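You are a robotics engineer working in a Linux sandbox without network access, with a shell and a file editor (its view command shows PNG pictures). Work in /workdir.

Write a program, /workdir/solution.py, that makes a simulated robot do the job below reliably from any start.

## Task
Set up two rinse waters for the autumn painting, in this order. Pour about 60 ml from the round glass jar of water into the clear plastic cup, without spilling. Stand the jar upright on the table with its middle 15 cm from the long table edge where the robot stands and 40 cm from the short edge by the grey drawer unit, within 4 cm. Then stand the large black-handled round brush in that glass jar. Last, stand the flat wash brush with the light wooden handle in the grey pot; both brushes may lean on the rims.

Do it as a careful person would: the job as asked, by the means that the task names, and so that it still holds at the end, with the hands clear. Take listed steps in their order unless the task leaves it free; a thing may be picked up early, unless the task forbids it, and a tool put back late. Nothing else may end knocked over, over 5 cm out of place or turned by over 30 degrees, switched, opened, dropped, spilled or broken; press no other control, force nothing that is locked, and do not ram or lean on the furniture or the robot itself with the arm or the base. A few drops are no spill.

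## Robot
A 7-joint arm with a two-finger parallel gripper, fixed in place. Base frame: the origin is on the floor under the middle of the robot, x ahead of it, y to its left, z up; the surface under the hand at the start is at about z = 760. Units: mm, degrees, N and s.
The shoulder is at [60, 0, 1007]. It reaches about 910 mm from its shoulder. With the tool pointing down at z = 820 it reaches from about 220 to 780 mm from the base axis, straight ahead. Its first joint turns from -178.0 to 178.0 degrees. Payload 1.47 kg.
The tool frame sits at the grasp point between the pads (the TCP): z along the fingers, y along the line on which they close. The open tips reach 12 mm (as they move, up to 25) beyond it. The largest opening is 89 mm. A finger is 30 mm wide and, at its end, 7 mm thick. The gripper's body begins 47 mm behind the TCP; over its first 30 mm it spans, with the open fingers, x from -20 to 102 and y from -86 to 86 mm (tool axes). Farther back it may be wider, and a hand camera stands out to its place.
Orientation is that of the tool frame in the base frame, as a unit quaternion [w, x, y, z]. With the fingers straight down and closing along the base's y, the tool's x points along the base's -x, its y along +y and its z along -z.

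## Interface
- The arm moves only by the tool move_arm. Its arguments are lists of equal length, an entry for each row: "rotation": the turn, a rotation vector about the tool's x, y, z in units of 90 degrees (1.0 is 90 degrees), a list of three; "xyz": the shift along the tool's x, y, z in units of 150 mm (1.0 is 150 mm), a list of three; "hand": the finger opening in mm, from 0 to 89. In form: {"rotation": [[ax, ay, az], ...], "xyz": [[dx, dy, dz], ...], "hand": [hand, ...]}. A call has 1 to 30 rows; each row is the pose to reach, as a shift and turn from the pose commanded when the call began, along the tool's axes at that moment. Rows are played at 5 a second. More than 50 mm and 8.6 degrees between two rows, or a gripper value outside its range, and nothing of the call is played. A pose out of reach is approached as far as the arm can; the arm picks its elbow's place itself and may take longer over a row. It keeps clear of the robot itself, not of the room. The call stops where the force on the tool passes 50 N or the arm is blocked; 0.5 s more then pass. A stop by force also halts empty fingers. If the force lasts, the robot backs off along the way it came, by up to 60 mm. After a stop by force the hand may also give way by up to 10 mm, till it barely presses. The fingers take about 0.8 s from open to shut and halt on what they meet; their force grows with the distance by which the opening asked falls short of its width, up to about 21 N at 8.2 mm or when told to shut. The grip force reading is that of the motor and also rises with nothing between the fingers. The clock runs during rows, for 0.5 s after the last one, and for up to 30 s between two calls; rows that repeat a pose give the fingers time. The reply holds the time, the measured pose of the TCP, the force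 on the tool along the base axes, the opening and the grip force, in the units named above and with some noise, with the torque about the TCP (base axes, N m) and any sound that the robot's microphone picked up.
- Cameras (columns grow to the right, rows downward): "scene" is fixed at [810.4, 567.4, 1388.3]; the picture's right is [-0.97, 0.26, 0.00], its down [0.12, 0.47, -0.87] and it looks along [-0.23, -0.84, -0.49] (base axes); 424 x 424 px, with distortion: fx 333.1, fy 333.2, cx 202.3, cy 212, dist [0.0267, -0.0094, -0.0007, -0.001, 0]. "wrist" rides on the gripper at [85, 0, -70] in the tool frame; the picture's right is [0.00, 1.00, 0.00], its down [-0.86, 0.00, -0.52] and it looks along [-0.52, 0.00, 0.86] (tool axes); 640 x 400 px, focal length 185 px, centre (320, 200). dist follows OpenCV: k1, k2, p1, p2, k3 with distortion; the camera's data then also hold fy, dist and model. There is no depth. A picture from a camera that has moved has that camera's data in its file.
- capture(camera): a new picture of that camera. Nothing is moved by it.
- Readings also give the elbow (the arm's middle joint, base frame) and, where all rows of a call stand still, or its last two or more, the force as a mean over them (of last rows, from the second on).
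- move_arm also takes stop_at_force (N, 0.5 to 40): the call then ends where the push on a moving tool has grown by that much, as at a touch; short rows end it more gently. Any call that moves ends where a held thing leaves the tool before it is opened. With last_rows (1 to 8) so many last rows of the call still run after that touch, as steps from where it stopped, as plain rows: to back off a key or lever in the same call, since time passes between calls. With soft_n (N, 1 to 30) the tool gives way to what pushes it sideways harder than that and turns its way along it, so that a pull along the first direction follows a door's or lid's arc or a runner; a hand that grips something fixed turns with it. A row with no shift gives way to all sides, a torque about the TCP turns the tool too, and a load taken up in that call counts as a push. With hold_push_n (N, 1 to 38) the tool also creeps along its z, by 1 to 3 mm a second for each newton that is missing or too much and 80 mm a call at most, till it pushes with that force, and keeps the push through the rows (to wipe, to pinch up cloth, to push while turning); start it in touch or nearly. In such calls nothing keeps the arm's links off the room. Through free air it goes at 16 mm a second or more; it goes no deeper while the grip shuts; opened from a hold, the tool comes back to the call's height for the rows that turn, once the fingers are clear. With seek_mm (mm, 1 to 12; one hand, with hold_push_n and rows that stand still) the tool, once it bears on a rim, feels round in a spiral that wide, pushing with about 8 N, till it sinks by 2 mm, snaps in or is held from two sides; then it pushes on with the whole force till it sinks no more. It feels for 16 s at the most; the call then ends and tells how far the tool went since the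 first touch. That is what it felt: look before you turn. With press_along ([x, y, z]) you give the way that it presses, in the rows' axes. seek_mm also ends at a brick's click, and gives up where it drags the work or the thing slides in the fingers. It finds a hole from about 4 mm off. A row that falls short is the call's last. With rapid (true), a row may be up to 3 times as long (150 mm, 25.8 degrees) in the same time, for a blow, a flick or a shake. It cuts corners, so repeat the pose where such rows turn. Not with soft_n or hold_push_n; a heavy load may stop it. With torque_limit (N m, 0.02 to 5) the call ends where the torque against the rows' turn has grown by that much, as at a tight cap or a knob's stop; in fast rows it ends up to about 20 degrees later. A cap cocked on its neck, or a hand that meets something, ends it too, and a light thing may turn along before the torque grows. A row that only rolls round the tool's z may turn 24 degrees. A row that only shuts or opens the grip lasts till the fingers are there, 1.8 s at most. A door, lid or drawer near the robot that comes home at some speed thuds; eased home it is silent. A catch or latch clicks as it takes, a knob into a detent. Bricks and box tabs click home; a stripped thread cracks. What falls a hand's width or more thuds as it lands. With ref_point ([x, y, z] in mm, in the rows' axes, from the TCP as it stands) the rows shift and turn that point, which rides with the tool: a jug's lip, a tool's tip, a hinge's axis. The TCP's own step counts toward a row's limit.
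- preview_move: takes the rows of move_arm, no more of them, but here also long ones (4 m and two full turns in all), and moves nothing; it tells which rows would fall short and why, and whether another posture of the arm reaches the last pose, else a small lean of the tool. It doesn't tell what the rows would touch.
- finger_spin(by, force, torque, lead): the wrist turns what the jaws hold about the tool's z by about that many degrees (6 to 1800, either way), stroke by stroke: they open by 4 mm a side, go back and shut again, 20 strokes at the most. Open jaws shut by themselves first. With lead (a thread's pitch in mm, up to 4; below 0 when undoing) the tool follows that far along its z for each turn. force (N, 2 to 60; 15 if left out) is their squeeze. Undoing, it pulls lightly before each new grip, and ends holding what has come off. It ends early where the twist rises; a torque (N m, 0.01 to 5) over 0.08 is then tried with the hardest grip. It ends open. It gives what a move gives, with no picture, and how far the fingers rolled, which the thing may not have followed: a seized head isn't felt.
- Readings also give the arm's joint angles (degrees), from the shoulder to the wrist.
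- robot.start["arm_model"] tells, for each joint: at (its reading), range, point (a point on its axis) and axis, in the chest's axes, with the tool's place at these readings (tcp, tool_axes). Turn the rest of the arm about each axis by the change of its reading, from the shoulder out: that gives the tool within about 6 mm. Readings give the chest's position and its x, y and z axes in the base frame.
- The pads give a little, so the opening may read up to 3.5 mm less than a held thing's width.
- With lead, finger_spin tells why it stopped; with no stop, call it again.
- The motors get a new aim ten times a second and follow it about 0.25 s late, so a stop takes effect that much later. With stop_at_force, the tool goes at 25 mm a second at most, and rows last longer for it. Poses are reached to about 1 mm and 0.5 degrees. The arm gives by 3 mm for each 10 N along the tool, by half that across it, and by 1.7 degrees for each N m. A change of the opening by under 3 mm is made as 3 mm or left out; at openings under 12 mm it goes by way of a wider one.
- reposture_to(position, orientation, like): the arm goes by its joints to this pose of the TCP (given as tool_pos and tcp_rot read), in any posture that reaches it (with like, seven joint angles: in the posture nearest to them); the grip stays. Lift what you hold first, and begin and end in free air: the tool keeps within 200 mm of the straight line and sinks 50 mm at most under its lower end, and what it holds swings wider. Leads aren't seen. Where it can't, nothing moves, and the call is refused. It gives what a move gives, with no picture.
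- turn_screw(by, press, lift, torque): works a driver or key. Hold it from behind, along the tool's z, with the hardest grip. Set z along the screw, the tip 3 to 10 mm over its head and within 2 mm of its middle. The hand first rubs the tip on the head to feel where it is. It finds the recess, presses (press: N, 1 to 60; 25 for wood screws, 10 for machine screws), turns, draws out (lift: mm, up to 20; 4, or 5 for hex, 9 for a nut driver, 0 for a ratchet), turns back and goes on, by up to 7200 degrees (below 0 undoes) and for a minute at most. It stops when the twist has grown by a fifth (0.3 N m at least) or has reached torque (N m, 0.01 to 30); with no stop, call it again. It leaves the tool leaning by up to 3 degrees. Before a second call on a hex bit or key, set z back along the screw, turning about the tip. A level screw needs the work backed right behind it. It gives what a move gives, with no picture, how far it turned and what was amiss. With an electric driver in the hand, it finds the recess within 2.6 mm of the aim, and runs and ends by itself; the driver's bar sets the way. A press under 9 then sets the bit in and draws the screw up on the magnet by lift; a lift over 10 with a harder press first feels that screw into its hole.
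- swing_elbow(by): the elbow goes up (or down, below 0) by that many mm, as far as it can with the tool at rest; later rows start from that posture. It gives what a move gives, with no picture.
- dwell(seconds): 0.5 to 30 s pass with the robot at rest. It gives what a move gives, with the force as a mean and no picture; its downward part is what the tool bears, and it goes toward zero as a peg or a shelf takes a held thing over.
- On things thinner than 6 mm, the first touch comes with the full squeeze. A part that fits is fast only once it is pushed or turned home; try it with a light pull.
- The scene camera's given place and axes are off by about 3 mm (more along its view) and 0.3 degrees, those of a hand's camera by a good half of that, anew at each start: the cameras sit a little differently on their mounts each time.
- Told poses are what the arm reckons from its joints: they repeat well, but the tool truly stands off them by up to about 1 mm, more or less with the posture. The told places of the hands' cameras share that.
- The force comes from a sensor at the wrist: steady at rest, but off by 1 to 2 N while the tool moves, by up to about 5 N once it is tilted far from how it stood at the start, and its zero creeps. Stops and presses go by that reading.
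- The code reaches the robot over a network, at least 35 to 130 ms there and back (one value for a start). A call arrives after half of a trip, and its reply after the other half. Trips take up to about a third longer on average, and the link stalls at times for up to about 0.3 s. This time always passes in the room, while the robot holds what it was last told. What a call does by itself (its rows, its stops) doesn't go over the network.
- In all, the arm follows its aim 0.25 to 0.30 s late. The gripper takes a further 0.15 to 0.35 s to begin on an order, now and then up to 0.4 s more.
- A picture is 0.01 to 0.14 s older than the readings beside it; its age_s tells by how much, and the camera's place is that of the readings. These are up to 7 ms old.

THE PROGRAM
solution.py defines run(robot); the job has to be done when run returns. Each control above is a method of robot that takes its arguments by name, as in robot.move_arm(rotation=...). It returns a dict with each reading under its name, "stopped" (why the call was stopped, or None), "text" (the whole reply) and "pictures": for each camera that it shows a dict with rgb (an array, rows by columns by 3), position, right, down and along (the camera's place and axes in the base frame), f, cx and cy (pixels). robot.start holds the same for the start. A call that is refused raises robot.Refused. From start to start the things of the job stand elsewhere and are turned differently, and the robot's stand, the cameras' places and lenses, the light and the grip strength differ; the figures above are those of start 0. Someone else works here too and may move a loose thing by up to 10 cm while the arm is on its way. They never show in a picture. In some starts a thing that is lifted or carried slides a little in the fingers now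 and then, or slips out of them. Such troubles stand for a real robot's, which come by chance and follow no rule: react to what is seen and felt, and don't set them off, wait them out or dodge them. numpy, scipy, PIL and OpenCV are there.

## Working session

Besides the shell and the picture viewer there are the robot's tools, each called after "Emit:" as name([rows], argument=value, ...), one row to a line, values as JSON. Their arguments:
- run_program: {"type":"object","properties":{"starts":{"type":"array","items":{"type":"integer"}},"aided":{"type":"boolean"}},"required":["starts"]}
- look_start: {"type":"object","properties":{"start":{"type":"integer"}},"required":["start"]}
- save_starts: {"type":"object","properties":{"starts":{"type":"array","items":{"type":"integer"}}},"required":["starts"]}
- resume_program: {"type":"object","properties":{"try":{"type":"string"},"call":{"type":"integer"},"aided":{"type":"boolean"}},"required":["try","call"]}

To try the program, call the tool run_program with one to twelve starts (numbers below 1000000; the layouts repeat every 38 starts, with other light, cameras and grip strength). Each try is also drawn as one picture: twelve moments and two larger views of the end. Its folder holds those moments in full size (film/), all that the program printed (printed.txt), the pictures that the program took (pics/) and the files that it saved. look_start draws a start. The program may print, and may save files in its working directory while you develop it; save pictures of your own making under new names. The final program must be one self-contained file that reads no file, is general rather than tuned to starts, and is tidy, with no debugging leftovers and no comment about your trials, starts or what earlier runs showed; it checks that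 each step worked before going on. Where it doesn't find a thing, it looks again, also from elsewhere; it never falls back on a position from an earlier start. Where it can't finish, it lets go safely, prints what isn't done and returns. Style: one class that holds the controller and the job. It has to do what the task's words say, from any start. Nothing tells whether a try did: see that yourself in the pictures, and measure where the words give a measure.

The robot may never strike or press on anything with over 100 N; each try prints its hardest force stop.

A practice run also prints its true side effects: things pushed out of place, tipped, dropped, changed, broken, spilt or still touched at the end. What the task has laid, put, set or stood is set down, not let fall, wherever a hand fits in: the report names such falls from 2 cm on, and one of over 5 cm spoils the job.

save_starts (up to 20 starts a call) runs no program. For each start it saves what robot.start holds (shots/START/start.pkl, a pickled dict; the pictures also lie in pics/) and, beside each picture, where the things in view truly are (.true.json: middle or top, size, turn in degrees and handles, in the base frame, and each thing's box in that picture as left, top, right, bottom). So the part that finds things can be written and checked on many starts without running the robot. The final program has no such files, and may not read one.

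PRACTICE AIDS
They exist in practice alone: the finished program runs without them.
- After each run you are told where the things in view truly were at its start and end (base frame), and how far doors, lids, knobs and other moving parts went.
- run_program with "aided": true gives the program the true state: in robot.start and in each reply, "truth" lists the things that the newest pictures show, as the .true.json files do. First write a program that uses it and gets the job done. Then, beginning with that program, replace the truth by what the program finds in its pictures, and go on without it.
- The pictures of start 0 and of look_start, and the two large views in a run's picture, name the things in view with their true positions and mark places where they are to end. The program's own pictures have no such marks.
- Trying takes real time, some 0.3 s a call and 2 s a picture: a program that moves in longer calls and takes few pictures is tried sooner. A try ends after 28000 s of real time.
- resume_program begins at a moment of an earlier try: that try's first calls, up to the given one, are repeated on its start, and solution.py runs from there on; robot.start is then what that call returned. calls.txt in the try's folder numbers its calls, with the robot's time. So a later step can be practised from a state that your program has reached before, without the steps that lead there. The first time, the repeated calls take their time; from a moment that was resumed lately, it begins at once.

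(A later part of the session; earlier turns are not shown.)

```bash
cd /workdir; sed -n 330,760p dev/main.py
```

```text
        self.joint_zero = np.array(model["at"])
        self.joint_axis = np.array(model["axis"]) / np.linalg.norm(model["axis"], axis=1)[:, None]
        self.joint_point = np.array(model["point"]) + chest
        self.joint_range = np.array(model["range"])
        self.joint_range[3], self.joint_range[5] = (-15, 165), (-92, 140)    # short of folding onto itself
        self.tool_zero = pose(np.array(model["tcp"]) + chest)
        self.tool_zero[:3, :3] = Rotation.from_matrix(np.transpose(model["tool_axes"])).as_matrix()
        self.random = np.random.default_rng(0)
        self.camera = CAMERA          # the hand camera's place in the tool frame
        self.corner = None            # pose of the table corner: x across the table, y along it
        self.place = {}               # where the vessels were last seen to stand
        self.lying = {}               # where the brushes were last seen, or a thing was lost
        self.load = None              # the name of what is in the hand
        self.held = None              # its pose in the tool frame
        self.gripped = None           # that pose when the jar was gripped
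        self.first_gap = OPEN         # the fingers' opening at that moment
        self.butt_down = False        # which end of the held brush is to go down
        self.way_back = None          # the route on which the held brush was picked up
        self.in_jar = self.in_cup = 0.0
        self.last_pour = None         # the jar's tilt at the last pour, and the cup's content before it
        self.tries = 0                # failed tries at the present step

    # ---------------------------------------------------------------- motion

    def note(self, reply):
        w, x, y, z = reply["tcp_rot"]
        self.tool = pose(reply["tool_pos"])
        self.tool[:3, :3] = Rotation.from_quat([x, y, z, w]).as_matrix()
        self.joints = np.array(reply["joint angles"])
        self.gap = reply["finger_gap"]
        self.stopped = reply.get("stopped")

    def play(self, rows, **options):
        """Plays tool poses as rows; returns why the arm stopped, or None."""
        for first in range(0, len(rows), 30):
            local = np.linalg.inv(self.tool) @ np.array(rows[first:first + 30])
            self.note(self.robot.move_arm(
                rotation=(Rotation.from_matrix(local[:, :3, :3]).as_rotvec() / (np.pi / 2)).tolist(),
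                xyz=(local[:, :3, 3] / 150).tolist(), hand=[float(self.hand)] * len(local), **options))
            self.check_load()
            if self.stopped:
                break
        return self.stopped

    def check_load(self):
        if self.load and (self.gap < (60 if self.load == "jar" else 2.5) or "left the tool" in str(self.stopped)):
            name, self.load = self.load, None
            self.lying[name] = self.tool[:2, 3]
            raise RuntimeError(f"the {name} left the fingers")

    def move(self, *stations, step=42.0, turn=7.5, smooth=False):
        """Goes through the stations in straight lines; smooth legs start and end gently."""
        rows, last = [], self.tool
        for number, station in enumerate(stations, 1):
            length, angle = apart(last, station)
            if length < 0.01 and angle < 0.01 and number < len(stations):
                continue
            count = int(np.ceil(max(length / step, angle / turn, 0.5) * (1.6 if smooth else 1)))
            parts = np.arange(1, count + 1) / count
            rows += list(between(last, station, (1 - np.cos(np.pi * parts)) / 2 if smooth else parts))
            last = station
            if smooth or number == len(stations):
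                self.follow(rows)
                rows = []

    def follow(self, rows):
        if self.play(rows):
            raise RuntimeError(f"the arm stopped: {self.stopped}")
        length, angle = apart(self.tool, rows[-1])
        if length > 12 or angle > 4:
            raise RuntimeError("the arm fell short of its aim")

    def feel(self, target, force):
        """Creeps toward the target; tells whether something was touched on the way."""
        count = int(apart(self.tool, target)[0] / 3) + 1
        return bool(self.play(between(self.tool, target, np.arange(1, count + 1) / count), stop_at_force=force))

    def grip(self, opening):
        self.hand = opening
        self.play([self.tool])

    def release(self, opening):
        self.load = None
        self.grip(opening)

    def take_posture(self, target, joints):
        x, y, z, w = Rotation.from_matrix(target[:3, :3]).as_quat()
        self.note(self.robot.reposture_to(position=target[:3, 3].tolist(), orientation=[w, x, y, z],
                                          like=joints.tolist()))
        self.check_load()
        if self.stopped:
            raise RuntimeError(f"the arm stopped: {self.stopped}")

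    def rise(self, back=0.0):
        """Takes the hand up into free air, first drawing it back by that much, or a load straight up."""
        if self.tool[2, 3] < AIR - 10:
            inward = -level(heading(self.tool[:3, 3] - self.joint_point[1]))
            firsts = [shifted(backed(self.tool, by), (125 if self.load else 20) * UP) for by in (back, back / 2)]
            routes = [[first, shifted(first, max(AIR - first[2, 3], 0) * UP + by * inward)]
                      for first in firsts for by in (0, 60, 150, -80)]
            cost = self.judge(routes, self.joints, self.gap, skip=["jar"] if back else [])[0]
            route = routes[np.argmin(cost + 50 * (np.arange(8) > 3))]
            if back:
                self.move(route[0], step=20)
            self.move(*route)

    # ---------------------------------------------------------------- planning

    def links(self, joints):
        """Tool poses, joint axes and joint points for a stack of joint angles."""
        angle = np.radians(joints - self.joint_zero)
        turn, shift = np.tile(np.eye(3), (len(joints), 1, 1)), np.zeros((len(joints), 3))
        axes, points = [], []
        for i, (axis, point) in enumerate(zip(self.joint_axis, self.joint_point)):
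            axes.append(turn @ axis)
            points.append(turn @ point + shift)
            cross = np.cross(np.eye(3), axis)
            turn = turn @ (np.eye(3) + np.sin(angle[:, i, None, None]) * cross
                           + (1 - np.cos(angle[:, i, None, None])) * (cross @ cross))
            shift = points[-1] - turn @ point
        tool = np.tile(np.eye(4), (len(joints), 1, 1))
        tool[:, :3, :3], tool[:, :3, 3] = turn, shift
        return tool @ self.tool_zero, np.stack(axes, 1), np.stack(points, 1)

    def solve(self, joints, targets, rounds, damping=4.0):
        """Least joint motion toward the targets, as the arm does it; also gives what is missing."""
        for left in range(rounds, -1, -1):
            tool, axes, points = self.links(joints)
            twist = Rotation.from_matrix(targets[:, :3, :3] @ tool[:, :3, :3].transpose(0, 2, 1)).as_rotvec()
            error = np.hstack([(targets - tool)[:, :3, 3], 200 * twist])
            if not left:
                return joints, np.linalg.norm(error, axis=1)
            effect = np.concatenate([np.cross(axes, tool[:, None, :3, 3] - points), 200 * axes], 2)
            normal = effect.transpose(0, 2, 1) @ effect + damping ** 2 * np.eye(6)
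            step = np.degrees(effect @ np.linalg.solve(normal, error[..., None]))[..., 0]
            joints = joints + step * (25 / np.maximum(np.abs(step).max(1, keepdims=True), 25))

    def slack(self, joints):
        """Least distance of a joint from the ends of its range."""
        return np.minimum(joints - self.joint_range[:, 0], self.joint_range[:, 1] - joints).min(1)

    def clearance(self, joints, opening, load=(), skip=()):
        """Least distance of the arm, the hand and its load from the room and the robot's foot."""
        tool, axes, points = self.links(joints)
        shoulder, elbow, wrist = points[:, 1], points[:, 3], points[:, 4]
        fingers = [ball for side in (-1, 1) for ball in (
            (0, side * (0.34 * opening + 42), -38 - 0.33 * opening, 15),
            (0, side * (opening / 2 + 7), -20 - opening / 8, 11),
            (8, side * (opening / 2 + 6), 1 - opening / 8, 7), (-8, side * (opening / 2 + 6), 1 - opening / 8, 7))]
        balls = np.array([*HAND, *fingers, *load])
        arm = [(0.35 * shoulder + 0.65 * elbow, 72), (elbow + 35 * axes[:, 3], 60), (elbow - 25 * axes[:, 3], 60),
               (wrist - 290 * axes[:, 4] + 15 * axes[:, 3], 58), (wrist - 235 * axes[:, 4], 48),
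               (wrist - 190 * axes[:, 4], 46), (wrist - 150 * axes[:, 4], 44),
               (wrist - 100 * axes[:, 4] - 40 * axes[:, 5], 38), (wrist - 50 * axes[:, 4] - 58 * axes[:, 5], 36),
               (wrist - 52 * axes[:, 5], 42), (wrist + 5 * axes[:, 5], 44),
               ((wrist + tool[:, :3, 3] - 205 * tool[:, :3, 2]) / 2, 42)]
        centres = np.concatenate([np.stack([centre for centre, _ in arm], 1),
                                  balls[:, :3] @ tool[:, :3, :3].transpose(0, 2, 1) + tool[:, None, :3, 3]], 1)
        radii = np.r_[[radius for _, radius in arm], balls[:, 3]]
        x, y, z = np.moveaxis(centres, -1, 0)
        free = np.full(x.shape, 1e3)
        posts = [(*xy, *BULK[name]) for name, xy in self.place.items() if name not in skip]
        if self.corner is not None:
            posts += [(*self.on_table(u, v), radius, top) for u, v, radius, top in DISHES]
            u, v, _ = np.moveaxis((centres - self.corner[:3, 3]) @ self.corner[:3, :3], -1, 0)
            for u0, u1, v0, v1, z0, z1 in ROOM:
                free = np.minimum(free, np.sqrt((u - np.clip(u, u0, u1)) ** 2 + (v - np.clip(v, v0, v1)) ** 2
                                                + (z - np.clip(z, z0, z1)) ** 2))
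        for i, (px, py, radius, top) in enumerate([*COLUMNS, *posts]):
            away = np.hypot(np.maximum(np.hypot(x - px, y - py) - radius, 0), np.maximum(z - top, 0))
            first = 3 if i == 0 else 0
            free[:, first:] = np.minimum(free, away)[:, first:]
        for part in (0.0, 0.35):
            upper_arm = (shoulder + part * (elbow - shoulder))[:, None]
            free[:, 8:] = np.minimum(free, np.linalg.norm(centres - upper_arm, axis=2) - 90)[:, 8:]
        return (free - radii).min(1)

    def judge(self, routes, joints, opening, load=(), skip=()):
        """Follows each route from its joint angles: the costs (over UNFIT: unfit) and the last angles."""
        routes = np.array(routes)
        joints = np.broadcast_to(joints, (len(routes), 7))
        routes = np.concatenate([self.links(joints)[0][:, None], routes], 1)
        room, slack = np.full((2, len(routes)), 1e3)
        least_room = np.minimum(self.clearance(joints, opening, load, skip) - 2, 0)
        least_slack = np.minimum(self.slack(joints) - 2, 3)
        fault, travel, swerve = np.zeros((3, len(routes)))
        for leg in range(routes.shape[1] - 1):
            a, b = routes[:, leg], routes[:, leg + 1]
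            size = np.linalg.norm((b - a)[:, :3] * [250, 250, 250, 1], axis=(1, 2)).max()
            count = int(np.clip(size / 55, 2, 14))
            for targets in np.moveaxis(between(a, b, np.arange(1, count + 1) / count), 1, 0):
                before = joints
                joints, missing = self.solve(joints, targets, 4)
                jump = np.abs(joints - before).max(1)
                travel += jump
                swerve += np.maximum(np.abs(joints - before)[:, ::2].max(1) - 14, 0)
                fault = np.maximum(fault, np.maximum(missing - 1.0, (jump - 40) / 5))
                slack = np.minimum(slack, self.slack(joints))
                room = np.minimum(room, self.clearance(joints, opening, load, skip))
        elbow = self.links(joints)[2][:, 3, 2] - self.joint_point[1, 2]
        cost = (300 / (np.maximum(room, 0) + 4) + 30 * np.exp(-np.maximum(slack, 0) / 10) + travel / 60 + swerve
                + (300 - elbow) / 80 + np.sum((joints[:, ::2] / 110) ** 2, 1) + fault - np.minimum(room, 0)
                + UNFIT * ((fault > 0) | (room < least_room) | (slack < least_slack)))
        return cost, joints

    def postures(self, targets, count):
        """Various postures that reach the targets: the targets' indices and the joint angles."""
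        index = np.repeat(np.arange(len(targets)), count)
        wrist = targets[index, :3, 3] - 250 * targets[index, :3, 2] - self.joint_point[1]
        joints = self.random.uniform([-45, -10, -60, 60, -160, -50, -150], [45, 50, 60, 120, 160, 100, 150],
                                     (len(index), 7))
        joints[:, 0] += heading(wrist.T)
        joints, _ = self.solve(joints, targets[index], 25, 40.0)
        joints, missing = self.solve(joints, targets[index], 10)
        joints = wrapped(joints)
        good = (missing < 1) & (self.slack(joints) > 4)
        return index[good], joints[good]

    def prepare(self, routes, extra, opening, sequel=lambda *_: 0.0, skip=(), load=()):
        """Picks a route and a posture that also suit the sequel, and goes to the route's first pose."""
        routes, count = np.array(routes), len(routes)
        entry, first = self.judge(routes[:, :1], self.joints, self.gap, load)
        index, others = self.postures(routes[:, 0], 8)
        if len(index):
            swing = [self.clearance(self.joints + part * (others - self.joints), self.gap, load)
                     for part in np.linspace(0, 1, 13)]
            entry = np.r_[entry, 6 + np.abs(others - self.joints).max(1) / 40
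                          + 40 * np.exp(-np.maximum(np.min(swing, 0) - 20, -90) / 25)]
        index, first = np.r_[np.arange(count), index], np.r_[first, others]
        cost, last = self.judge(routes[index], first, opening, skip=skip)
        cost += (extra + self.random.uniform(0, 8 * self.tries, count))[index] + entry
        found = []
        for k in np.argsort(cost)[:12]:
            if cost[k] > UNFIT or (len(found) >= 3 and min(found)[0] < cost[k] + 30):
                break
            found.append((cost[k] + sequel(index[k], last[k]), k))
        for total, k in sorted(found):
            if total < UNFIT:
                try:
                    if k < count:
                        self.move(routes[k, 0])
                    else:
                        self.take_posture(routes[index[k], 0], first[k])
                    return index[k]
                except self.robot.Refused:
                    continue
        raise RuntimeError("no clear way was found")

    # ---------------------------------------------------------------- looking

    def on_table(self, u, v):
        return placed(self.corner, at(np.stack([u, v], -1), 0))[..., :2]

    def covers(self):
        """Convex bodies round the palm, the fingers and what they hold, in the base frame."""
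        half, tip = self.gap / 2, 25 - 11 * (self.gap / OPEN) ** 2
        bodies = [grid((-30, 26), (-45, 45), (-47, -75))]
        for side in (-1, 1):
            bodies.append([(x, side * (half + y), tip - z) for x in (-16, 16)
                           for y, z in ((-1, -1), (8, -1), (16, 20), (-1, 50), (16, 50))])
            bodies.append([(x, side * y, z) for x in (-12, 12) for y, z in (
                (half, tip - 40), (half + 22, tip - 42), (half / 1.5 + 58, -55), (40, -75))])
        if self.load == "jar":
            bodies.append(placed(self.held, ring([37, 43], [0, -55])[:, 0].reshape(-1, 3)))
        elif self.load:
            bodies.append(placed(self.held, ring([8, 8], [0, 235])[:, 0].reshape(-1, 3)))
        return [placed(self.tool, body) for body in bodies]

    def look(self):
        """A picture of the hand camera, with the colour of the bare table as its white."""
        picture = self.robot.capture(camera="wrist")["pictures"]["wrist"]
        picture = develop({**picture, "tool": self.tool, "position": placed(self.tool, self.camera)}, self.covers())
        if self.corner is not None:
            spots = self.on_table(*grid(np.arange(10, 930, 12), np.arange(10, 1200, 12)).T)
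            pixels = project(picture, at(spots, TABLE))
            tones = sample(picture["colour"], pixels)[sample(picture["clear"], pixels) > 0.99]
            tones = tones if len(tones) > 50 else picture["colour"].reshape(-1, 3)
            rank = np.argsort(tones.min(1))
            picture["white"] = np.median(tones[rank[len(rank) * 6 // 10:len(rank) * 9 // 10]], 0)
        return picture

    def view(self, xy, distance, steep=80.0, yaw=0.0):
        """Brings the hand camera to look at a spot on the table, from near the given direction."""
        options = [(yaw + turn, steep - flatter, distance + farther, abs(turn) / 6 + flatter / 2 + farther / 6)
                   for turn in (0, -25, 25, -60, 60, -100, 100) for flatter in (0, 15) for farther in (0, 70)]
        routes = []
        for turn, slope, away, _ in options:
            target = pointing((0, 0, 0), turn, slope - 13)
            eye = at(xy, TABLE + 40) - away * pointing((0, 0, 0), turn, slope)[:3, 2]
            routes.append([shifted(target, eye - target[:3, :3] @ CAMERA)])
        self.rise()
        if self.hand != OPEN:
            self.grip(OPEN)
        self.prepare(routes, np.array(options)[:, 3], OPEN)
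        return self.look()

    def fit_camera(self, pictures):
        """Measures where the camera truly sits on the hand, from the open fingers in its pictures."""
        curve = np.concatenate([polyline(FINGER), polyline(FINGER * (1, -1, 1))], 1)

        def score(errors):
            return np.mean([outline(unmasked(picture), placed(picture["tool"], curve - errors[:, None, None]))
                            for picture in pictures], 0)

        error, fit = best_fit(score, grid(*[np.arange(-8, 8.1, 1)] * 3), (0.7, 0.7, 0.7))
        if fit > 0.3:
            self.camera = self.camera + error
            for picture in pictures:
                picture["position"] = placed(picture["tool"], self.camera)

    def fit_corner(self, picture):
        """Finds the long table edge and the short one that meets it; tells whether both were seen."""
        def edge(lines, start, way, side):
            ways = level(lines[:, 2] + way)[:, None, None]
            curve = at(lines[:, :2], TABLE)[:, None, None] + (start + [[0], [1]])[..., None] * ways
            shown = sample(picture["clear"], project(picture, curve[:, 0])).mean(1)
            steps = [side * contrast(picture, curve, 2, reach) for reach in (1.2, 4, 12)]
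            return (steps[0] + np.minimum(steps[1], steps[2])) / 2 / np.maximum(shown, 0.4)

        (x, _, yaw), long_fit = best_fit(lambda lines: edge(lines * (1, 0, 1), np.arange(-700, 600, 20), 90, 1),
                                         grid(np.arange(60.0, 450, 4), [0], np.arange(-15, 15.1, 0.5)), (2, 1, 0.3))

        def corners(along):
            return np.c_[(x, 0) + along * level(yaw + 90)[:2], np.full(len(along), yaw)]

        along, short_fit = best_fit(lambda along: edge(corners(along), np.arange(15, 520, 12), 0, -1),
                                    grid(np.arange(-1100, 0, 2)), (1,))
        found = long_fit > 0.4 and short_fit > 0.33
        if found:
            self.corner = pose(at(corners(along[None])[0, :2], 0), yaw)
        return found

    def spots(self, picture, around, reach, least):
        """Bare table places round a spot, under two pixels apart in the picture, and their spacing."""
        step = max(1.7 * np.linalg.norm(at(around, TABLE + 60) - picture["position"]) / picture["f"], least)
        spots = around + grid(*[np.arange(-reach, reach + step, step)] * 2)
        u, v = ((spots - self.corner[:2, 3]) @ self.corner[:2, :2]).T
        bare = (u > 0) & (u < 900) & (v > 0)
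        for u0, u1, v0, v1, _, _ in ROOM[1:]:
            bare &= np.minimum(np.minimum(u - u0, u1 - u), np.minimum(v - v0, v1 - v)) < 15
        return spots[bare], step

    def find_vessel(self, picture, name, around, reach):
        """Where the vessel stands within reach of a spot, or None."""
        spots, step = self.spots(picture, around, reach, 1.0)
        if len(spots):
            spots = spots[np.argsort(vessel_tint(picture, name, spots), kind="stable")[:9000]]
            spot, fit = best_fit(lambda spots: vessel_score(picture, name, spots), spots, (step / 2, step / 2))
            if fit > 0.3:
                return spot
        return None

    def find_brush(self, picture, name, around, reach, yaws=range(0, 360, 4)):
        """Tip and butt of the brush lying within reach of a spot, or None."""
        handle, _, length = BRUSHES[name]["parts"]
        like = brush_colour(picture, name)
        spots, step = self.spots(picture, around, reach, 2.8)
        if not len(spots):
            return None
        thick = sample(like, project(picture, at(spots, TABLE + 5)))
        rim = sample(like, project(picture, at(spots, TABLE + 5)[:, None] + ring(13, 0, 12)[0])).mean(1)
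        spots = spots[np.argsort(rim - 2 * thick)[:500]]
        shaft = np.linspace(4, handle - 3, 25)

        def lying(places):
            ways = level(places[:, 2])
            return at(places[:, :2], TABLE + 5) - 0.7 * handle * ways, ways

        def rough(places):
            return brush_score(picture, like, name, *lying(places))

        def fine(places):
            butts, ways = lying(places)
            curve = butts[:, None, None] + (shaft + [[0], [1]])[..., None] * ways[:, None, None]
            width = np.interp(shaft / handle, *HANDLE)
            return rough(places) + contrast(picture, curve, 2, 1, width) - contrast(picture, curve, 2, 1, -width)

        index, yaw = grid(np.arange(len(spots)), np.arange(len(yaws))).T
        place, _ = best_fit(rough, np.c_[spots[index], np.array(yaws)[yaw]], (step, step, 1.3))
        along, across, turn = grid(np.arange(-8, 9, 2), np.arange(-3, 3.1, 1), np.arange(-2, 2.1, 0.5)).T
        nearby = along[:, None] * level(place[2]) + across[:, None] * level(place[2] + 90) + turn[:, None] * UP
        place, _ = best_fit(fine, place + nearby, (1, 1, 0.4))
        if rough(place[None])[0] < 0.62:
            return None
        (butt,), (way,) = lying(place[None])
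        self.lying[name] = (butt + length / 2 * way)[:2]
        return np.array([butt + length * way, butt])[:, :2]

    def search(self, name):
        """Looks where the thing was last seen, then at other parts of the table, till it is found."""
        known = self.place.get(name, self.lying.get(name))
        spots = ([] if known is None else [known] * 2) + [self.on_table(*spot) for spot in SEARCH[name]]
        for number, spot in enumerate(spots):
            far = np.linalg.norm(spot) > 680
            picture = self.view(spot, 420 if far else 330 if name in BRUSHES else 380, 62 if far or number % 2 else 80,
                                (0, 50, -50)[(number // 2 + self.tries // 2) % 3])
            found = (self.find_brush if name in BRUSHES else self.find_vessel)(picture, name, spot, 330)
            if found is not None:
                if name not in BRUSHES:
                    self.place[name] = found
                return found
        raise RuntimeError(f"the {name} was not found")

    def confirm(self, picture, name):
        """Refits a vessel's place from close by; gives its shift, which may only be slight."""
        before = self.place[name]
        for reach in (14, 130):
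            seen = self.find_vessel(picture, name, before, reach)
            if seen is not None:
                self.place[name] = seen
                if np.linalg.norm(seen - before) < 15:
                    return at(seen - before, 0)
                break
        raise RuntimeError(f"the {name} is not where it was")

    def survey(self):
        """Finds the table corner, the pot and the cup."""
        pictures = [self.look()]
        for place, yaw in (((400, -150), -15), ((420, -380), 0), ((430, 60), -30), ((330, -300), -60)):
            self.prepare([[pointing(at(place, 1150), yaw + turn, 65)] for turn in (0, -10, 10)], 0, OPEN)
            pictures.append(self.look())
            if self.fit_corner(pictures[-1]):
                break
        else:
            raise RuntimeError("the table corner was not found")
        areas = {name: self.on_table(*SEARCH[name][0]) for name in ("pot", "cup")}
        views = {name: self.view(xy, 380) for name, xy in areas.items()}
        self.fit_camera([*pictures, *views.values()])
        self.fit_corner(pictures[-1])
        for name, xy in areas.items():
            seen = self.find_vessel(views[name], name, xy, 260)
```

```bash
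cd /workdir; sed -n 760,1320p dev/main.py
```

```text
            seen = self.find_vessel(views[name], name, xy, 260)
            self.place[name] = self.search(name) if seen is None else seen

    # ---------------------------------------------------------------- the jar

    def jar_grasps(self, xy):
        """Ways to take the jar from the side: their costs, their routes, and how far to draw it in.

        A route ends with two grips. The first, high on the taper, centres the jar and draws it in
        if it stands far off. The second, by the belly, holds it near its centre of mass."""
        offset = at(xy, 0) - self.joint_point[1]
        turns = (0, -9, 9, -18, 18, 26, 34, 42) if np.linalg.norm(offset[:2]) > 600 else range(-120, 121, 20)
        costs, routes, pulls = [], [], []
        for pitch, height, nearest in ((28, 58, 4.5), (20, 58, 1.0), (12, 58, -1.0), (20, 64, 0.0), (12, 64, -2.0)):
            for turn in turns:
                yaw = heading(offset) + turn
                for short in np.arange(nearest, 17, 2.0):
                    grasp = pointing(at(xy, TABLE + height) - short * level(yaw), yaw, pitch)
                    wrist = grasp[:3, 3] - 247 * grasp[:3, 2] - self.joint_point[1]
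                    along = wrist @ grasp[:3, 2]
                    if np.hypot(along, np.sqrt(wrist @ wrist - along ** 2) - 76) < 647:
                        break
                else:
                    continue
                high = shifted(grasp, (80 - height) * UP)
                hover = shifted(backed(high, 120), 15 * UP)
                for aside in (0, 60):
                    side = -aside * self.corner[:3, 1]
                    costs.append((short - nearest) + abs(pitch - 20) / 4 + 2 * (height - 58)
                                 + min(abs(turn), 45) / 8 + aside / 30)
                    routes.append([shifted(backed(hover, 80), 110 * UP + 2 * side), shifted(hover, side),
                                   shifted(backed(high, 58), 4 * UP), high, grasp])
                    pulls.append((nearest - short) * level(yaw))
        if not routes:
            raise RuntimeError("the jar is out of reach")
        return np.array(costs), routes, pulls

    @staticmethod
    def upright(tool, xy):
        """The pose in the tool frame of the rim of a jar that stands there."""
        return np.linalg.inv(tool) @ pose(at(xy, TABLE + JAR_H), heading(tool[:3, 2]))

    def see_rim(self, picture, held):
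        """The jar's pose in the tool frame, shifted to where the picture shows its rim; or None.

        The near half of the rim shows as a black band."""
        jar, picture = self.tool @ held, unmasked(picture)
        rim = placed(jar, ring(33.7, -1.4, 72))
        curve, aside = np.concatenate([rim, rim[:, 24:49]], 1), np.repeat([1.95, -2.4], [72, 25])
        pale = 1 + np.tanh((picture["colour"][..., 1] - picture["white"][1] + 0.9) / 0.2)
        ray = picture["position"] - jar[:3, 3]
        ray /= np.linalg.norm(ray)
        axes = np.array([ray, np.cross(ray, jar[:3, 1]), jar[:3, 1]])

        def score(shifts):
            curves = curve + (shifts @ axes)[:, None, None]
            band = project(picture, curves[:, 0, np.r_[19:30, 43:54]])
            return outline(picture, curves, aside) - 0.15 * sample(pale, band).mean(1)

        shifts = grid(np.arange(-16, 11, 1.0), np.arange(-18, 18.1, 0.5), (-1.5, 0, 1.5))
        shift, fit = best_fit(score, shifts, (0.5, 0.3, 0.4))
        return np.linalg.inv(self.tool) @ shifted(jar, shift @ axes) if fit > 0.33 else None

    def see_water(self, picture, held, tilts, heights):
        """The tilt of the near-upright jar and the height of its water that suit the water line, or None."""
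        jar, picture = self.tool @ held, unmasked(picture)
        frame = pose(jar[:3, 3], heading(jar[:3, 1]) - 90)
        options = grid(tilts, heights)
        tilt, height = np.radians(options[:, 0]), options[:, 1]
        middles = (height - JAR_H)[:, None] * np.c_[np.sin(tilt), 0 * tilt, np.cos(tilt)]
        far_sides = ring(jar_bore(height), 0, 72)[:, :, np.r_[0:18, 55:72]] + middles[:, None, None]
        fits = contrast(picture, placed(frame, far_sides), 0)
        return options[np.argmax(fits)] if fits.max() > 0.2 else None

    def take_jar(self):
        """Finds the jar, grips it and lifts it a little."""
        xy = self.search("jar")
        costs, routes, pulls = self.jar_grasps(xy)

        def lifted(k, joints):
            held = self.upright(routes[k][-1], xy + pulls[k][:2])
            last = self.judge([[shifted(routes[k][-1], 35 * UP)]], joints, 80, skip=["jar"])[1][0]
            if self.dosed():
                return self.plan_carry(last, held, self.park_tails(held, [self.on_table(*PARK)]))[0]
            return self.plan_pour(last, held)[0]

        best = self.prepare(routes, costs, OPEN, lifted, ["jar"])
        route, pull = np.array(routes[best]), pulls[best]
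        for k, step in enumerate((42, 25, 16), 1):
            self.move(route[k], step=step)
            route = shifted(route, self.confirm(self.look(), "jar"))
        self.move(route[3], step=10)
        self.grip(SHUT)
        centred = 70 < self.gap < 86
        if centred and np.linalg.norm(pull) > 1:
            self.move(shifted(self.tool, pull), step=5)
            self.place["jar"] = self.place["jar"] + pull[:2]
        self.grip(OPEN)
        if not centred:
            raise RuntimeError("the jar is not between the fingers")
        self.move(route[4], step=10)
        self.grip(SHUT)
        picture, expected = self.look(), self.upright(self.tool, self.place["jar"])
        held = self.see_rim(picture, expected)
        sound = held is not None and apart(held, expected)[0] < 8 and 77 < self.gap < 87.5
        water = self.see_water(picture, held, [0], np.arange(12, 75, 0.2)) if sound else None
        if water is None:
            self.grip(OPEN)
            raise RuntimeError("no water is seen in the jar" if sound else "the jar is not held well")
        self.load, self.held, self.gripped, self.first_gap = "jar", held, held, self.gap
        self.in_jar = volume(jar_bore, 4, water[1])
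        del self.place["jar"]
        self.move(shifted(self.tool, 35 * UP), step=16, smooth=True)

    def jar_slid(self, picture, slack):
        """Whether the rim has moved in the fingers; along the line of sight it is seen less sharply."""
        seen = self.see_rim(picture, self.held)
        if seen is None:
            return True
        shift, ray = (seen - self.held)[:3, 3], self.camera - self.held[:3, 3]
        return np.linalg.norm(shift - 0.75 * ray * (shift @ ray) / (ray @ ray)) > slack

    def sunk(self):
        """How far the jar has sunk in the fingers, which close on its tapered wall as it does."""
        return 3.1 * max(self.first_gap - self.gap, 0)

    def see_jar(self, picture):
        """The pose in the tool frame of the held, near-upright jar, from its rim and its water; or None."""
        held = self.held
        for _ in range(3 if self.jar_slid(picture, 1.0) else 0):
            held = self.see_rim(picture, held)
            water = None if held is None else self.see_water(
                picture, held, np.arange(-20, 20, 0.2), [height_in_jar(self.in_jar)])
            if water is None:
                return None
            jar = self.tool @ held
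            held = np.linalg.inv(self.tool) @ pose(jar[:3, 3], heading(jar[:3, 1]) - 90, water[0])
        return held

    def track_jar(self):
        """Follows a slide of the jar in the fingers; tells whether the hold is still sound.

        Where the picture and the fingers' opening disagree, the opening is believed."""
        seen, sunk = self.see_jar(self.look()), self.sunk()
        shift, turn = (np.inf, 0) if seen is None else apart(seen, self.gripped)
        agreed = sunk / 2 - 3 < shift < sunk + 6 and turn < 11 and sunk < 20
        self.held = seen if agreed else self.gripped @ pose(-sunk * UP)
        return agreed and shift < 14

    def jar_balls(self, held):
        return [(*placed(held, (0, 0, -depth)), radius) for depth, radius in ((18, 42), (52, 45))]

    def plan_carry(self, joints, held, tails, sequel=None, detours=4):
        """The cost of the best tail, its index, and a way to its first pose that keeps the jar upright."""
        tails, load = np.array(tails), self.jar_balls(held)
        tool = self.links(joints[None])[0][0]
        up = max(CARRY - (tool @ held)[2, 3], 0) * UP
        inward = -level(heading(tool[:3, 3] - self.joint_point[1]))
        lifts = [shifted(tool, up + back * inward - aside * self.corner[:3, 1])
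                 for aside, back in ((0, 0), (110, 50), (0, -60))]
        leads, best = [[lift] for lift in lifts], (np.inf, None, None)
        for patience in (35, 50, 70, 100, 200)[:detours + 1]:
            lead_cost, there = self.judge(leads, joints, 84, load, ["jar"])
            lead, tail = np.divmod(np.arange(len(leads) * len(tails)), len(tails))
            cost, there = self.judge(tails[tail, :1], there[lead], 84, load, ["jar", "cup"])
            tail_cost, there = self.judge(tails[tail, 1:], there, OPEN, skip=["jar"])
            cost += lead_cost[lead] + tail_cost
            tried = set()
            for k in np.argsort(cost):
                if cost[k] > min(2 * best[0], UNFIT) or (len(tried) >= 3 and best[0] < 50):
                    break
                if tail[k] not in tried:
                    tried.add(tail[k])
                    total = (cost[k] + min(sequel(there[k]), UNFIT / 2)) / 2 if sequel else cost[k]
                    if total < best[0]:
                        best = total, tail[k], [*leads[lead[k]], tails[tail[k], 0]]
            if best[0] < patience:
                break
            spots = self.random.uniform([100, 250, -130], [520, 750, 130], (9, 3))
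            leads = [[lifts[k % 3], pose(at(self.on_table(u, v), CARRY + 30), heading(self.on_table(u, v)) + turn)
                      @ np.linalg.inv(held)] for k, (u, v, turn) in enumerate(spots)]
        return best

    def plan_pour(self, joints, held):
        """The plan for the way to the cup, with a pouring side from which the jar's place can be reached."""
        parking = self.park_tails(held, [self.on_table(*PARK)])
        return self.plan_carry(joints, held, self.pour_tails(held),
                               lambda joints: self.plan_carry(joints, held, parking, detours=0)[0])

    def carry(self, plan):
        """Carries the jar as planned; gives the index of the plan's tail."""
        _, index, way = plan
        if way is None:
            raise RuntimeError("no clear way was found for the jar")
        for leg, station in enumerate(way):
            if leg and self.judge([way[leg:]], self.joints, 84, self.jar_balls(self.held), ["jar", "cup"])[0] > UNFIT:
                raise RuntimeError("the arm took another posture than planned")
            self.move(station, step=34, turn=6, smooth=True)
        return index

    def park_tail(self, held, xy, yaw):
        down = pose(at(xy, TABLE + JAR_H), yaw) @ np.linalg.inv(held)
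        away = shifted(backed(down, 70), 25 * UP)
        return [shifted(down, (CARRY - TABLE - JAR_H) * UP), down, away, shifted(away, 110 * UP)]

    def park_tails(self, held, spots):
        return [self.park_tail(held, xy, yaw) for xy in spots for yaw in SIDES]

    def room_at(self, spots):
        """Free room between a jar at each of the spots and the other vessels."""
        return np.min([np.linalg.norm(spots - self.place[name], axis=1) - BULK[name][0] - 44
                       for name in ("cup", "pot")], 0)

    def set_jar_down(self, spots):
        """Stands the jar on one of the spots, lets go and draws the hand back."""
        index = self.carry(self.plan_carry(self.joints, self.held, self.park_tails(self.held, spots)))
        xy, yaw = spots[index // len(SIDES)], SIDES[index % len(SIDES)]
        self.track_jar()
        down = self.park_tail(self.held, xy, yaw)[1]
        self.move(shifted(down, 28 * UP), step=34, turn=6, smooth=True)
        touched = self.feel(shifted(down, -(12 + self.sunk()) * UP), 2.0)
        if not touched or (self.tool @ self.gripped)[2, 3] > TABLE + JAR_H + self.sunk() + 9 + self.tries:
            raise RuntimeError("the jar did not come to stand on the table")
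        self.place["jar"] = xy
        self.release(OPEN)
        away = shifted(backed(self.tool, 70), 25 * UP)
        self.move(away, step=20)
        self.move(shifted(away, 110 * UP))

    def set_jar_aside(self):
        """Stands the jar on a free part of the table, away from its final place."""
        spots = self.on_table(*grid((110, 150, 190), np.arange(475, 840, 30)).T)
        merit = np.minimum(self.room_at(spots), 110) - np.linalg.norm(spots - self.on_table(*PARK), axis=1) / 20
        self.set_jar_down(spots[np.argsort(self.random.uniform(0, 15 + 10 * self.tries, len(spots)) - merit)[:5]])

    def park_jar(self):
        """Stands the jar at its place, as far from a crowding vessel as the tolerance lets it."""
        goal = self.on_table(*PARK)
        if "jar" in self.place and np.linalg.norm(self.place["jar"] - goal) < 30:
            return
        if self.load != "jar" or self.tries > 1:
            self.let_go()
            self.take_jar()
        offsets = np.r_[[[0, 0]], 20 * level(np.arange(0, 360, 30))[:, :2]]
        self.set_jar_down([goal + offsets[np.argmax(np.minimum(self.room_at(goal + offsets), 22))]])
        self.confirm(self.look(), "jar")

    # ---------------------------------------------------------------- pouring

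    def pouring(self, held, yaw, tilt, back=0.0):
        """The tool's pose with the jar tilted and its lip over the cup."""
        jar, ahead = pose(yaw=yaw, tilt=tilt), LIP_AHEAD - back
        lip = at(self.place["cup"], TABLE + CUP_H + lip_height(tilt, ahead)) + ahead * level(yaw)
        return shifted(jar, lip - JAR_R * jar[:3, 0]) @ np.linalg.inv(held)

    def pour_tails(self, held):
        return [[shifted(self.pouring(held, yaw, tilt, back), up * UP) for tilt, back, up in (
            (0, 8, 25), (50, 8, 50), (50, 0, 0), (86, 0, 0), (50, 8, 25), (0, 8, 25))] for yaw in SIDES]

    def tilting(self, yaw, start, end, rate):
        count = int(np.ceil(abs(end - start) * 5 / rate))
        return [self.pouring(self.held, yaw, tilt) for tilt in np.linspace(start, end, count + 1)[1:]]

    def water_in_cup(self, picture):
        """How much water the cup holds, seen from above, or None where no water line shows."""
        def score(waters):
            rings = ring(cup_bore(waters[:, 0]), waters[:, 0], 72)
            return contrast(picture, rings + at(waters[:, 1:] + self.place["cup"], TABLE)[:, None, None], 0)

        offsets = np.arange(-3, 3.1, 1)
        water, fit = best_fit(score, grid(np.arange(4, 70, 2), offsets, offsets), (1, 0.5, 0.5))
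        return max(volume(cup_bore, 7.4, water[0]), 0.0) if fit > 0.17 else None

    def dosed(self):
        return self.in_cup > DOSE - 5

    def next_tilt(self):
        """The tilt for the next brief pour: from the jar's shape at first, then from what the last one gave."""
        need = (DOSE if self.in_cup > 20 else FIRST_DOSE) - self.in_cup
        by_shape = tilt_that_keeps(self.in_jar - need) + POUR_LAG
        if self.last_pour is None:
            return by_shape
        tilt, before = self.last_pour
        tilt += (need - RUN_ON * (self.in_cup - before)) / TOP_UP_RATE
        if tilt > min(by_shape + 12, 100):
            raise RuntimeError("no water arrives in the cup")
        return tilt

    def pour(self, yaw, slack):
        """Pours most of the dose and tops it up as the water line in the cup demands.

        Begins and ends with the jar upright; ends early where the jar slides in the fingers."""
        rest = min(50.0, tilt_that_keeps(self.in_jar) - 12)
        swing = np.linspace(0, rest, 13)
        self.move(*[shifted(self.pouring(self.held, yaw, tilt, 8), (25 + tilt / 2) * UP) for tilt in swing], turn=4.5)
        picture = self.look()
        self.confirm(picture, "cup")
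        for _ in range(0 if self.jar_slid(picture, slack) else 5):
            self.move(self.pouring(self.held, yaw, rest, 8), step=12, turn=3)
            picture = self.look()
            self.confirm(picture, "cup")
            seen = self.water_in_cup(picture) or 0.0
            self.in_jar, self.in_cup = self.in_jar + self.in_cup - seen, seen
            if self.dosed() or self.jar_slid(picture, slack):
                break
            end = self.next_tilt()
            self.last_pour = end, seen
            self.move(self.pouring(self.held, yaw, rest), step=6)
            self.follow(self.tilting(yaw, rest, end, 10) + [self.pouring(self.held, yaw, end)] * 6
                        + self.tilting(yaw, end, rest, 35))
        self.move(*[shifted(self.pouring(self.held, yaw, tilt, 8), 25 * UP) for tilt in swing[::-1]], step=12, turn=4.5)

    def fill_cup(self):
        """Brings the jar to the cup and pours; a jar that has slid far is first stood down and gripped anew."""
        if self.load == "jar" and not self.track_jar():
            self.set_jar_aside()
        if self.load != "jar":
            self.take_jar()
        yaw = SIDES[self.carry(self.plan_pour(self.joints, self.held))]
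        for slack in (1.3, 1.5, 1.8, 2.5, 3.5):
            if not self.track_jar():
                raise RuntimeError("the jar slid too far in the fingers")
            self.pour(yaw, slack)
            if self.dosed():
                return
        raise RuntimeError("the cup does not fill")

    def right_jar(self):
        """Takes the held jar up to the carrying height and turns it upright."""
        jar = self.tool @ self.held
        up = max(CARRY - jar[2, 3], 0) * UP
        straight = pose(jar[:3, 3] + up, heading(jar[:3, 1]) - 90) @ np.linalg.inv(self.held)
        self.move(shifted(self.tool, up / 2), straight, step=20, turn=4)

    # ---------------------------------------------------------------- the brushes

    def brush_grasps(self, name, tip, butt):
        """Ways to pick up a lying brush: costs, routes, and the brush's pose in the tool frame.

        A brush's frame sits at the end that goes down into the vessel, with z along the brush."""
        costs, routes, holds = [], [], []
        ends = (tip, butt) if BRUSHES[name]["bristles down"] else (butt, tip)
        for penalty, (low, high) in ((0, ends), (60, ends[::-1])):
            brush = pose(at(low, TABLE + 6), heading(high - low), 90)
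            for lean, cant in grid(np.add((0, 6, 14, 25), BRUSHES[name]["lean"]), (0, -7, 7, -14, 14, -22, 22)):
                sin, cos = np.sin(np.radians(lean)), np.cos(np.radians(lean))
                hold = pose((0, 0, BRUSHES[name]["grip"]), cant, 90 + lean)
                hold = backed(hold, (25 * cos + 15 * sin - 5.5) / cos + abs(cant) / 5)
                grasp = brush @ hold
                inward = -level(heading(grasp[:3, 3] - self.joint_point[1]))
                far = np.clip(np.linalg.norm(grasp[:2, 3]) - 600, 0, 140)
                costs.append(penalty + 1.3 * lean + abs(cant) + cant ** 2 / 6 * (1 + self.tries))
                routes.append([shifted(grasp, 270 * UP + far * inward),
                               shifted(backed(grasp, 60), 65 * UP + far / 5 * inward), backed(grasp, 30), grasp])
                holds.append(np.linalg.inv(hold))
        return np.array(costs), routes, holds

    def take_brush(self, name):
        """Finds the brush, feels for the table with the fingers on both sides of it, and lifts it."""
        ends, narrow = self.search(name), BRUSHES[name]["opening"]
        costs, routes, holds = self.brush_grasps(name, *ends)
        self.rise()
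        self.grip(narrow)
        best = self.prepare(routes, costs, narrow)
        for k in (1, 2):
            self.move(routes[best][k])
            yaws = heading(ends[0] - ends[1]) + np.arange(-20, 21, 2)
            seen = self.find_brush(self.look(), name, ends.mean(0), 150, yaws)
            if seen is None or np.linalg.norm(seen - ends, axis=1).max() > 15:
                raise RuntimeError(f"the {name} is not where it was")
            ends = seen
            routes = self.brush_grasps(name, *ends)[1]
        grasp = routes[best][3]
        self.move(backed(grasp, 12), step=15)
        for opening in (14, SHUT):
            self.feel(backed(grasp, -9), 3.0)
            if opening == SHUT and self.tool[2, 3] > grasp[2, 3] + 5:
                raise RuntimeError(f"the fingers did not get down beside the {name}")
            self.grip(opening)
        if not 4 < self.gap < 14:
            raise RuntimeError(f"the {name} is not in the fingers")
        brush = grasp @ holds[best]
        self.load, self.held = name, np.linalg.inv(self.tool) @ brush
        self.butt_down = np.linalg.norm(brush[:2, 3] - ends[1]) < 20
        lifts = [shifted(routes[best][2::-1], along * brush[:3, 2]) for along in (0, 30, -30)]
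        lift = lifts[np.argmin(self.judge(lifts, self.joints, self.gap, self.brush_balls())[0] + (0, 3, 3))]
        self.way_back = [*lift[::-1], grasp]
        self.move(*lift, step=30)

    def brush_balls(self):
        return [(*placed(self.held, (0, 0, along)), 7) for along in (0, 45, 90, BRUSHES[self.load]["parts"][2])]

    def brush_turned(self, picture, slack):
        """Whether the held brush has turned or slid between the pads; if so, its new pose is taken up."""
        grip, parts, picture = BRUSHES[self.load]["grip"], BRUSHES[self.load]["parts"], unmasked(picture)
        pinch = placed(self.held, (0, 0, grip))

        def along(from_butt):
            return (from_butt if self.butt_down else parts[2] - from_butt) - grip

        shaft = np.linspace(4, parts[0] - 3, 40)
        shaft = shaft[along(shaft) < -20] + [[0], [1]]
        width = np.interp(shaft / parts[0], *HANDLE)
        sides = np.concatenate([np.stack([0 * shaft, side * width, along(shaft)], -1) for side in (-1, 1)], 1)
        joins = np.concatenate([polyline([(-radius, y, along(end)) for y in (-2.4, 2.4)], 3)
                                for end, radius in zip((0, *parts), (1, 4.7, 4, 2))], 1)

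        def score(holds):
            turns = Rotation.from_euler("y", -90 - holds[:, :1], degrees=True).as_matrix().transpose(0, 2, 1)
            side, join = (placed(self.tool, curve @ turns[:, None] + holds[:, None, None, 1:])
                          for curve in (sides, joins))
            shown = sample(picture["clear"], project(picture, side[:, 0])).mean(1)
            return (outline(picture, side) / np.maximum(shown, 0.5) + 0.4 * outline(picture, join)
                    - ((holds[:, 3] - pinch[2]) / 25) ** 2 - np.linalg.norm(holds[:, 1:] - pinch, axis=1) / 150)

        holds = grid(np.arange(-12, 70, 1.2), pinch[0] + np.arange(-10, 21), (-0.7, 0, 0.7), pinch[2] + np.r_[-2, 1])
        (slant, x, _, z), fit = best_fit(score, holds, (0.6, 0.5, 0.3, 1))
        seen = pose((x, 0, z), 0, -90 - slant) @ pose((0, 0, -grip))
        turned = fit > 0.5 and apart(seen, self.held)[0] > slack
        if turned:
            self.held = seen
        return turned

    def stand_route(self, vessel, yaw):
        """The way to put the held brush into the vessel so that it leans toward that heading.

        It starts with the brush far aslant, so that the camera sees the vessel beside it."""
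        floor, foot, lean = SEATS[vessel]
        middle = at(self.place[vessel], TABLE + floor)

        def brush(out, up, tilt):
            return pose(middle - out * level(yaw) + up * UP, yaw, tilt) @ np.linalg.inv(self.held)

        seated = brush(foot, 0, lean)
        over = brush(-4, BULK[vessel][1] + 22 - middle[2], lean - 10)
        outlook = shifted(brush(165, BULK[vessel][1] + 75 - middle[2], 62), 75 * level(yaw + 90))
        return [outlook, over, brush(foot / 2, 40, lean - 8),
                shifted(seated, 9 * pose(yaw=yaw, tilt=lean)[:3, 2]), seated, shifted(backed(seated, 45), 15 * UP)]

    def within_rim(self, picture, vessel, yaw):
        """Whether the vessel's rim is seen on both sides of the brush that is held into it."""
        rim = ring(JAR_R + 0.6, JAR_H - 1.4, 72) if vessel == "jar" else ring(POT_R + 1, POT_H - 1, 72)
        shifts = at(grid(*[np.arange(-7, 7.1, 0.35)] * 2), 0)[:, None, None]
        sides = [placed(pose(at(self.place[vessel], TABLE), yaw), rim[:, side] + shifts)
                 for side in (slice(11, 21), slice(52, 62))]
        return min(outline(picture, side).max() for side in sides) > 0.37

    def brush_stands(self, name):
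        """Whether the brush is seen leaning in its vessel, either end down."""
        vessel, length = BRUSHES[name]["vessel"], BRUSHES[name]["parts"][2]
        floor, foot, lean = SEATS[vessel]
        for yaw in (0, 60, -60):
            picture = self.view(self.place[vessel], 400, 85, yaw)
            self.confirm(picture, vessel)
            like = brush_colour(picture, name)

            def score(leans):
                sides = level(leans[:, 0])
                ways = sides * np.sin(np.radians(leans[:, 1:2])) + UP * np.cos(np.radians(leans[:, 1:2]))
                feet = (at(self.place[vessel], TABLE + floor - 4) - (foot + 5) * sides
                        + leans[:, 2:] * level(leans[:, 0] + 90))
                return np.maximum(brush_score(picture, like, name, feet, ways),
                                  brush_score(picture, like, name, feet + length * ways, -ways))

            leans = grid(np.arange(0, 360, 2), lean + np.arange(-6, 13, 3), np.arange(-18, 19, 3))
            if best_fit(score, leans, (1, 1, 1))[1] > 0.5:
                return True
        return False

    def stand_brush(self, name):
        """Lowers the brush into its vessel till it rests on the floor by the rim, and lets go."""
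        vessel = BRUSHES[name]["vessel"]
        if self.load != name:
            by_vessel = name in self.lying and np.linalg.norm(self.lying[name] - self.place[vessel]) < 100
            if by_vessel and self.brush_stands(name):
                return
            self.take_brush(name)
        headings = range(-180, 180, 15)
        for _ in range(3):
            routes = [self.stand_route(vessel, yaw) for yaw in headings]
            yaw = headings[self.prepare(routes, 0, 30, load=self.brush_balls())]
            picture = self.look()
            self.confirm(picture, vessel)
            if not self.brush_turned(picture, 11):
                break
        route = self.stand_route(vessel, yaw)
        self.move(route[1], step=25, turn=6)
        if self.brush_turned(self.look(), 16 + 2 * self.tries):
            raise RuntimeError(f"the {name} turned in the fingers")
        self.move(*route[2:4], step=20, turn=4)
        picture = self.look()
        if self.tries < 4 and (self.brush_turned(picture, 30) or not self.within_rim(picture, vessel, yaw)):
            raise RuntimeError(f"the {name} is not seen inside the {vessel}")
        self.feel(between(route[3], route[4], [1.8])[0], 1.2)
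        self.release(32)
        self.lying[name] = self.place[vessel]
        self.move(route[5], step=15)
        if not self.brush_stands(name):
            raise RuntimeError(f"the {name} is not seen standing in the {vessel}")

    def lay_brush_back(self):
        self.prepare([self.way_back[:3]], 0, self.gap, load=self.brush_balls())
        self.move(*self.way_back[1:3], step=25)
        self.feel(backed(self.way_back[3], -9), 3.0)
        self.release(BRUSHES[self.load]["opening"])
        self.move(*self.way_back[2::-1], step=30)

    # ---------------------------------------------------------------- the job

    def recover(self):
        """Gets the hand, and what it holds, back into free air."""
        if self.load == "jar":
            self.right_jar()
        elif self.load:
            self.rise()
        else:
            if self.hand == SHUT:
                self.grip(OPEN if self.gap > 40 else NARROW)
            self.rise(60)

    def attempt(self, *steps, tries=8):
        """Runs the steps, starting over after a setback; tells whether they worked."""
        for number in range(tries):
            self.tries = number
            try:
                if number:
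                    self.recover()
                for step in steps:
                    step()
                return True
            except (RuntimeError, self.robot.Refused) as setback:
                print("Setback:", setback)
        return False

    def let_go(self):
        if self.load == "jar":
            self.set_jar_aside()
        elif self.load:
            self.lay_brush_back()

    def run(self):
        steps = [("find the table, the cup and the pot", self.survey),
                 ("pour about 60 ml into the cup", self.fill_cup),
                 ("stand the jar at its place", self.park_jar),
                 ("stand the round brush in the jar", self.park_jar, lambda: self.stand_brush("round brush")),
                 ("stand the flat brush in the pot", lambda: self.stand_brush("flat brush"))]
        while steps and self.attempt(*steps[0][1:]):
            steps.pop(0)
        if steps:
            self.attempt(self.recover, self.let_go, self.recover, tries=3)
            print("Not done:", "; ".join(step[0] for step in steps))
        else:
            print(f"Done, with about {self.in_cup:.0f} ml in the cup.")


def run(robot):
    RinseWaters(robot).run()
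```

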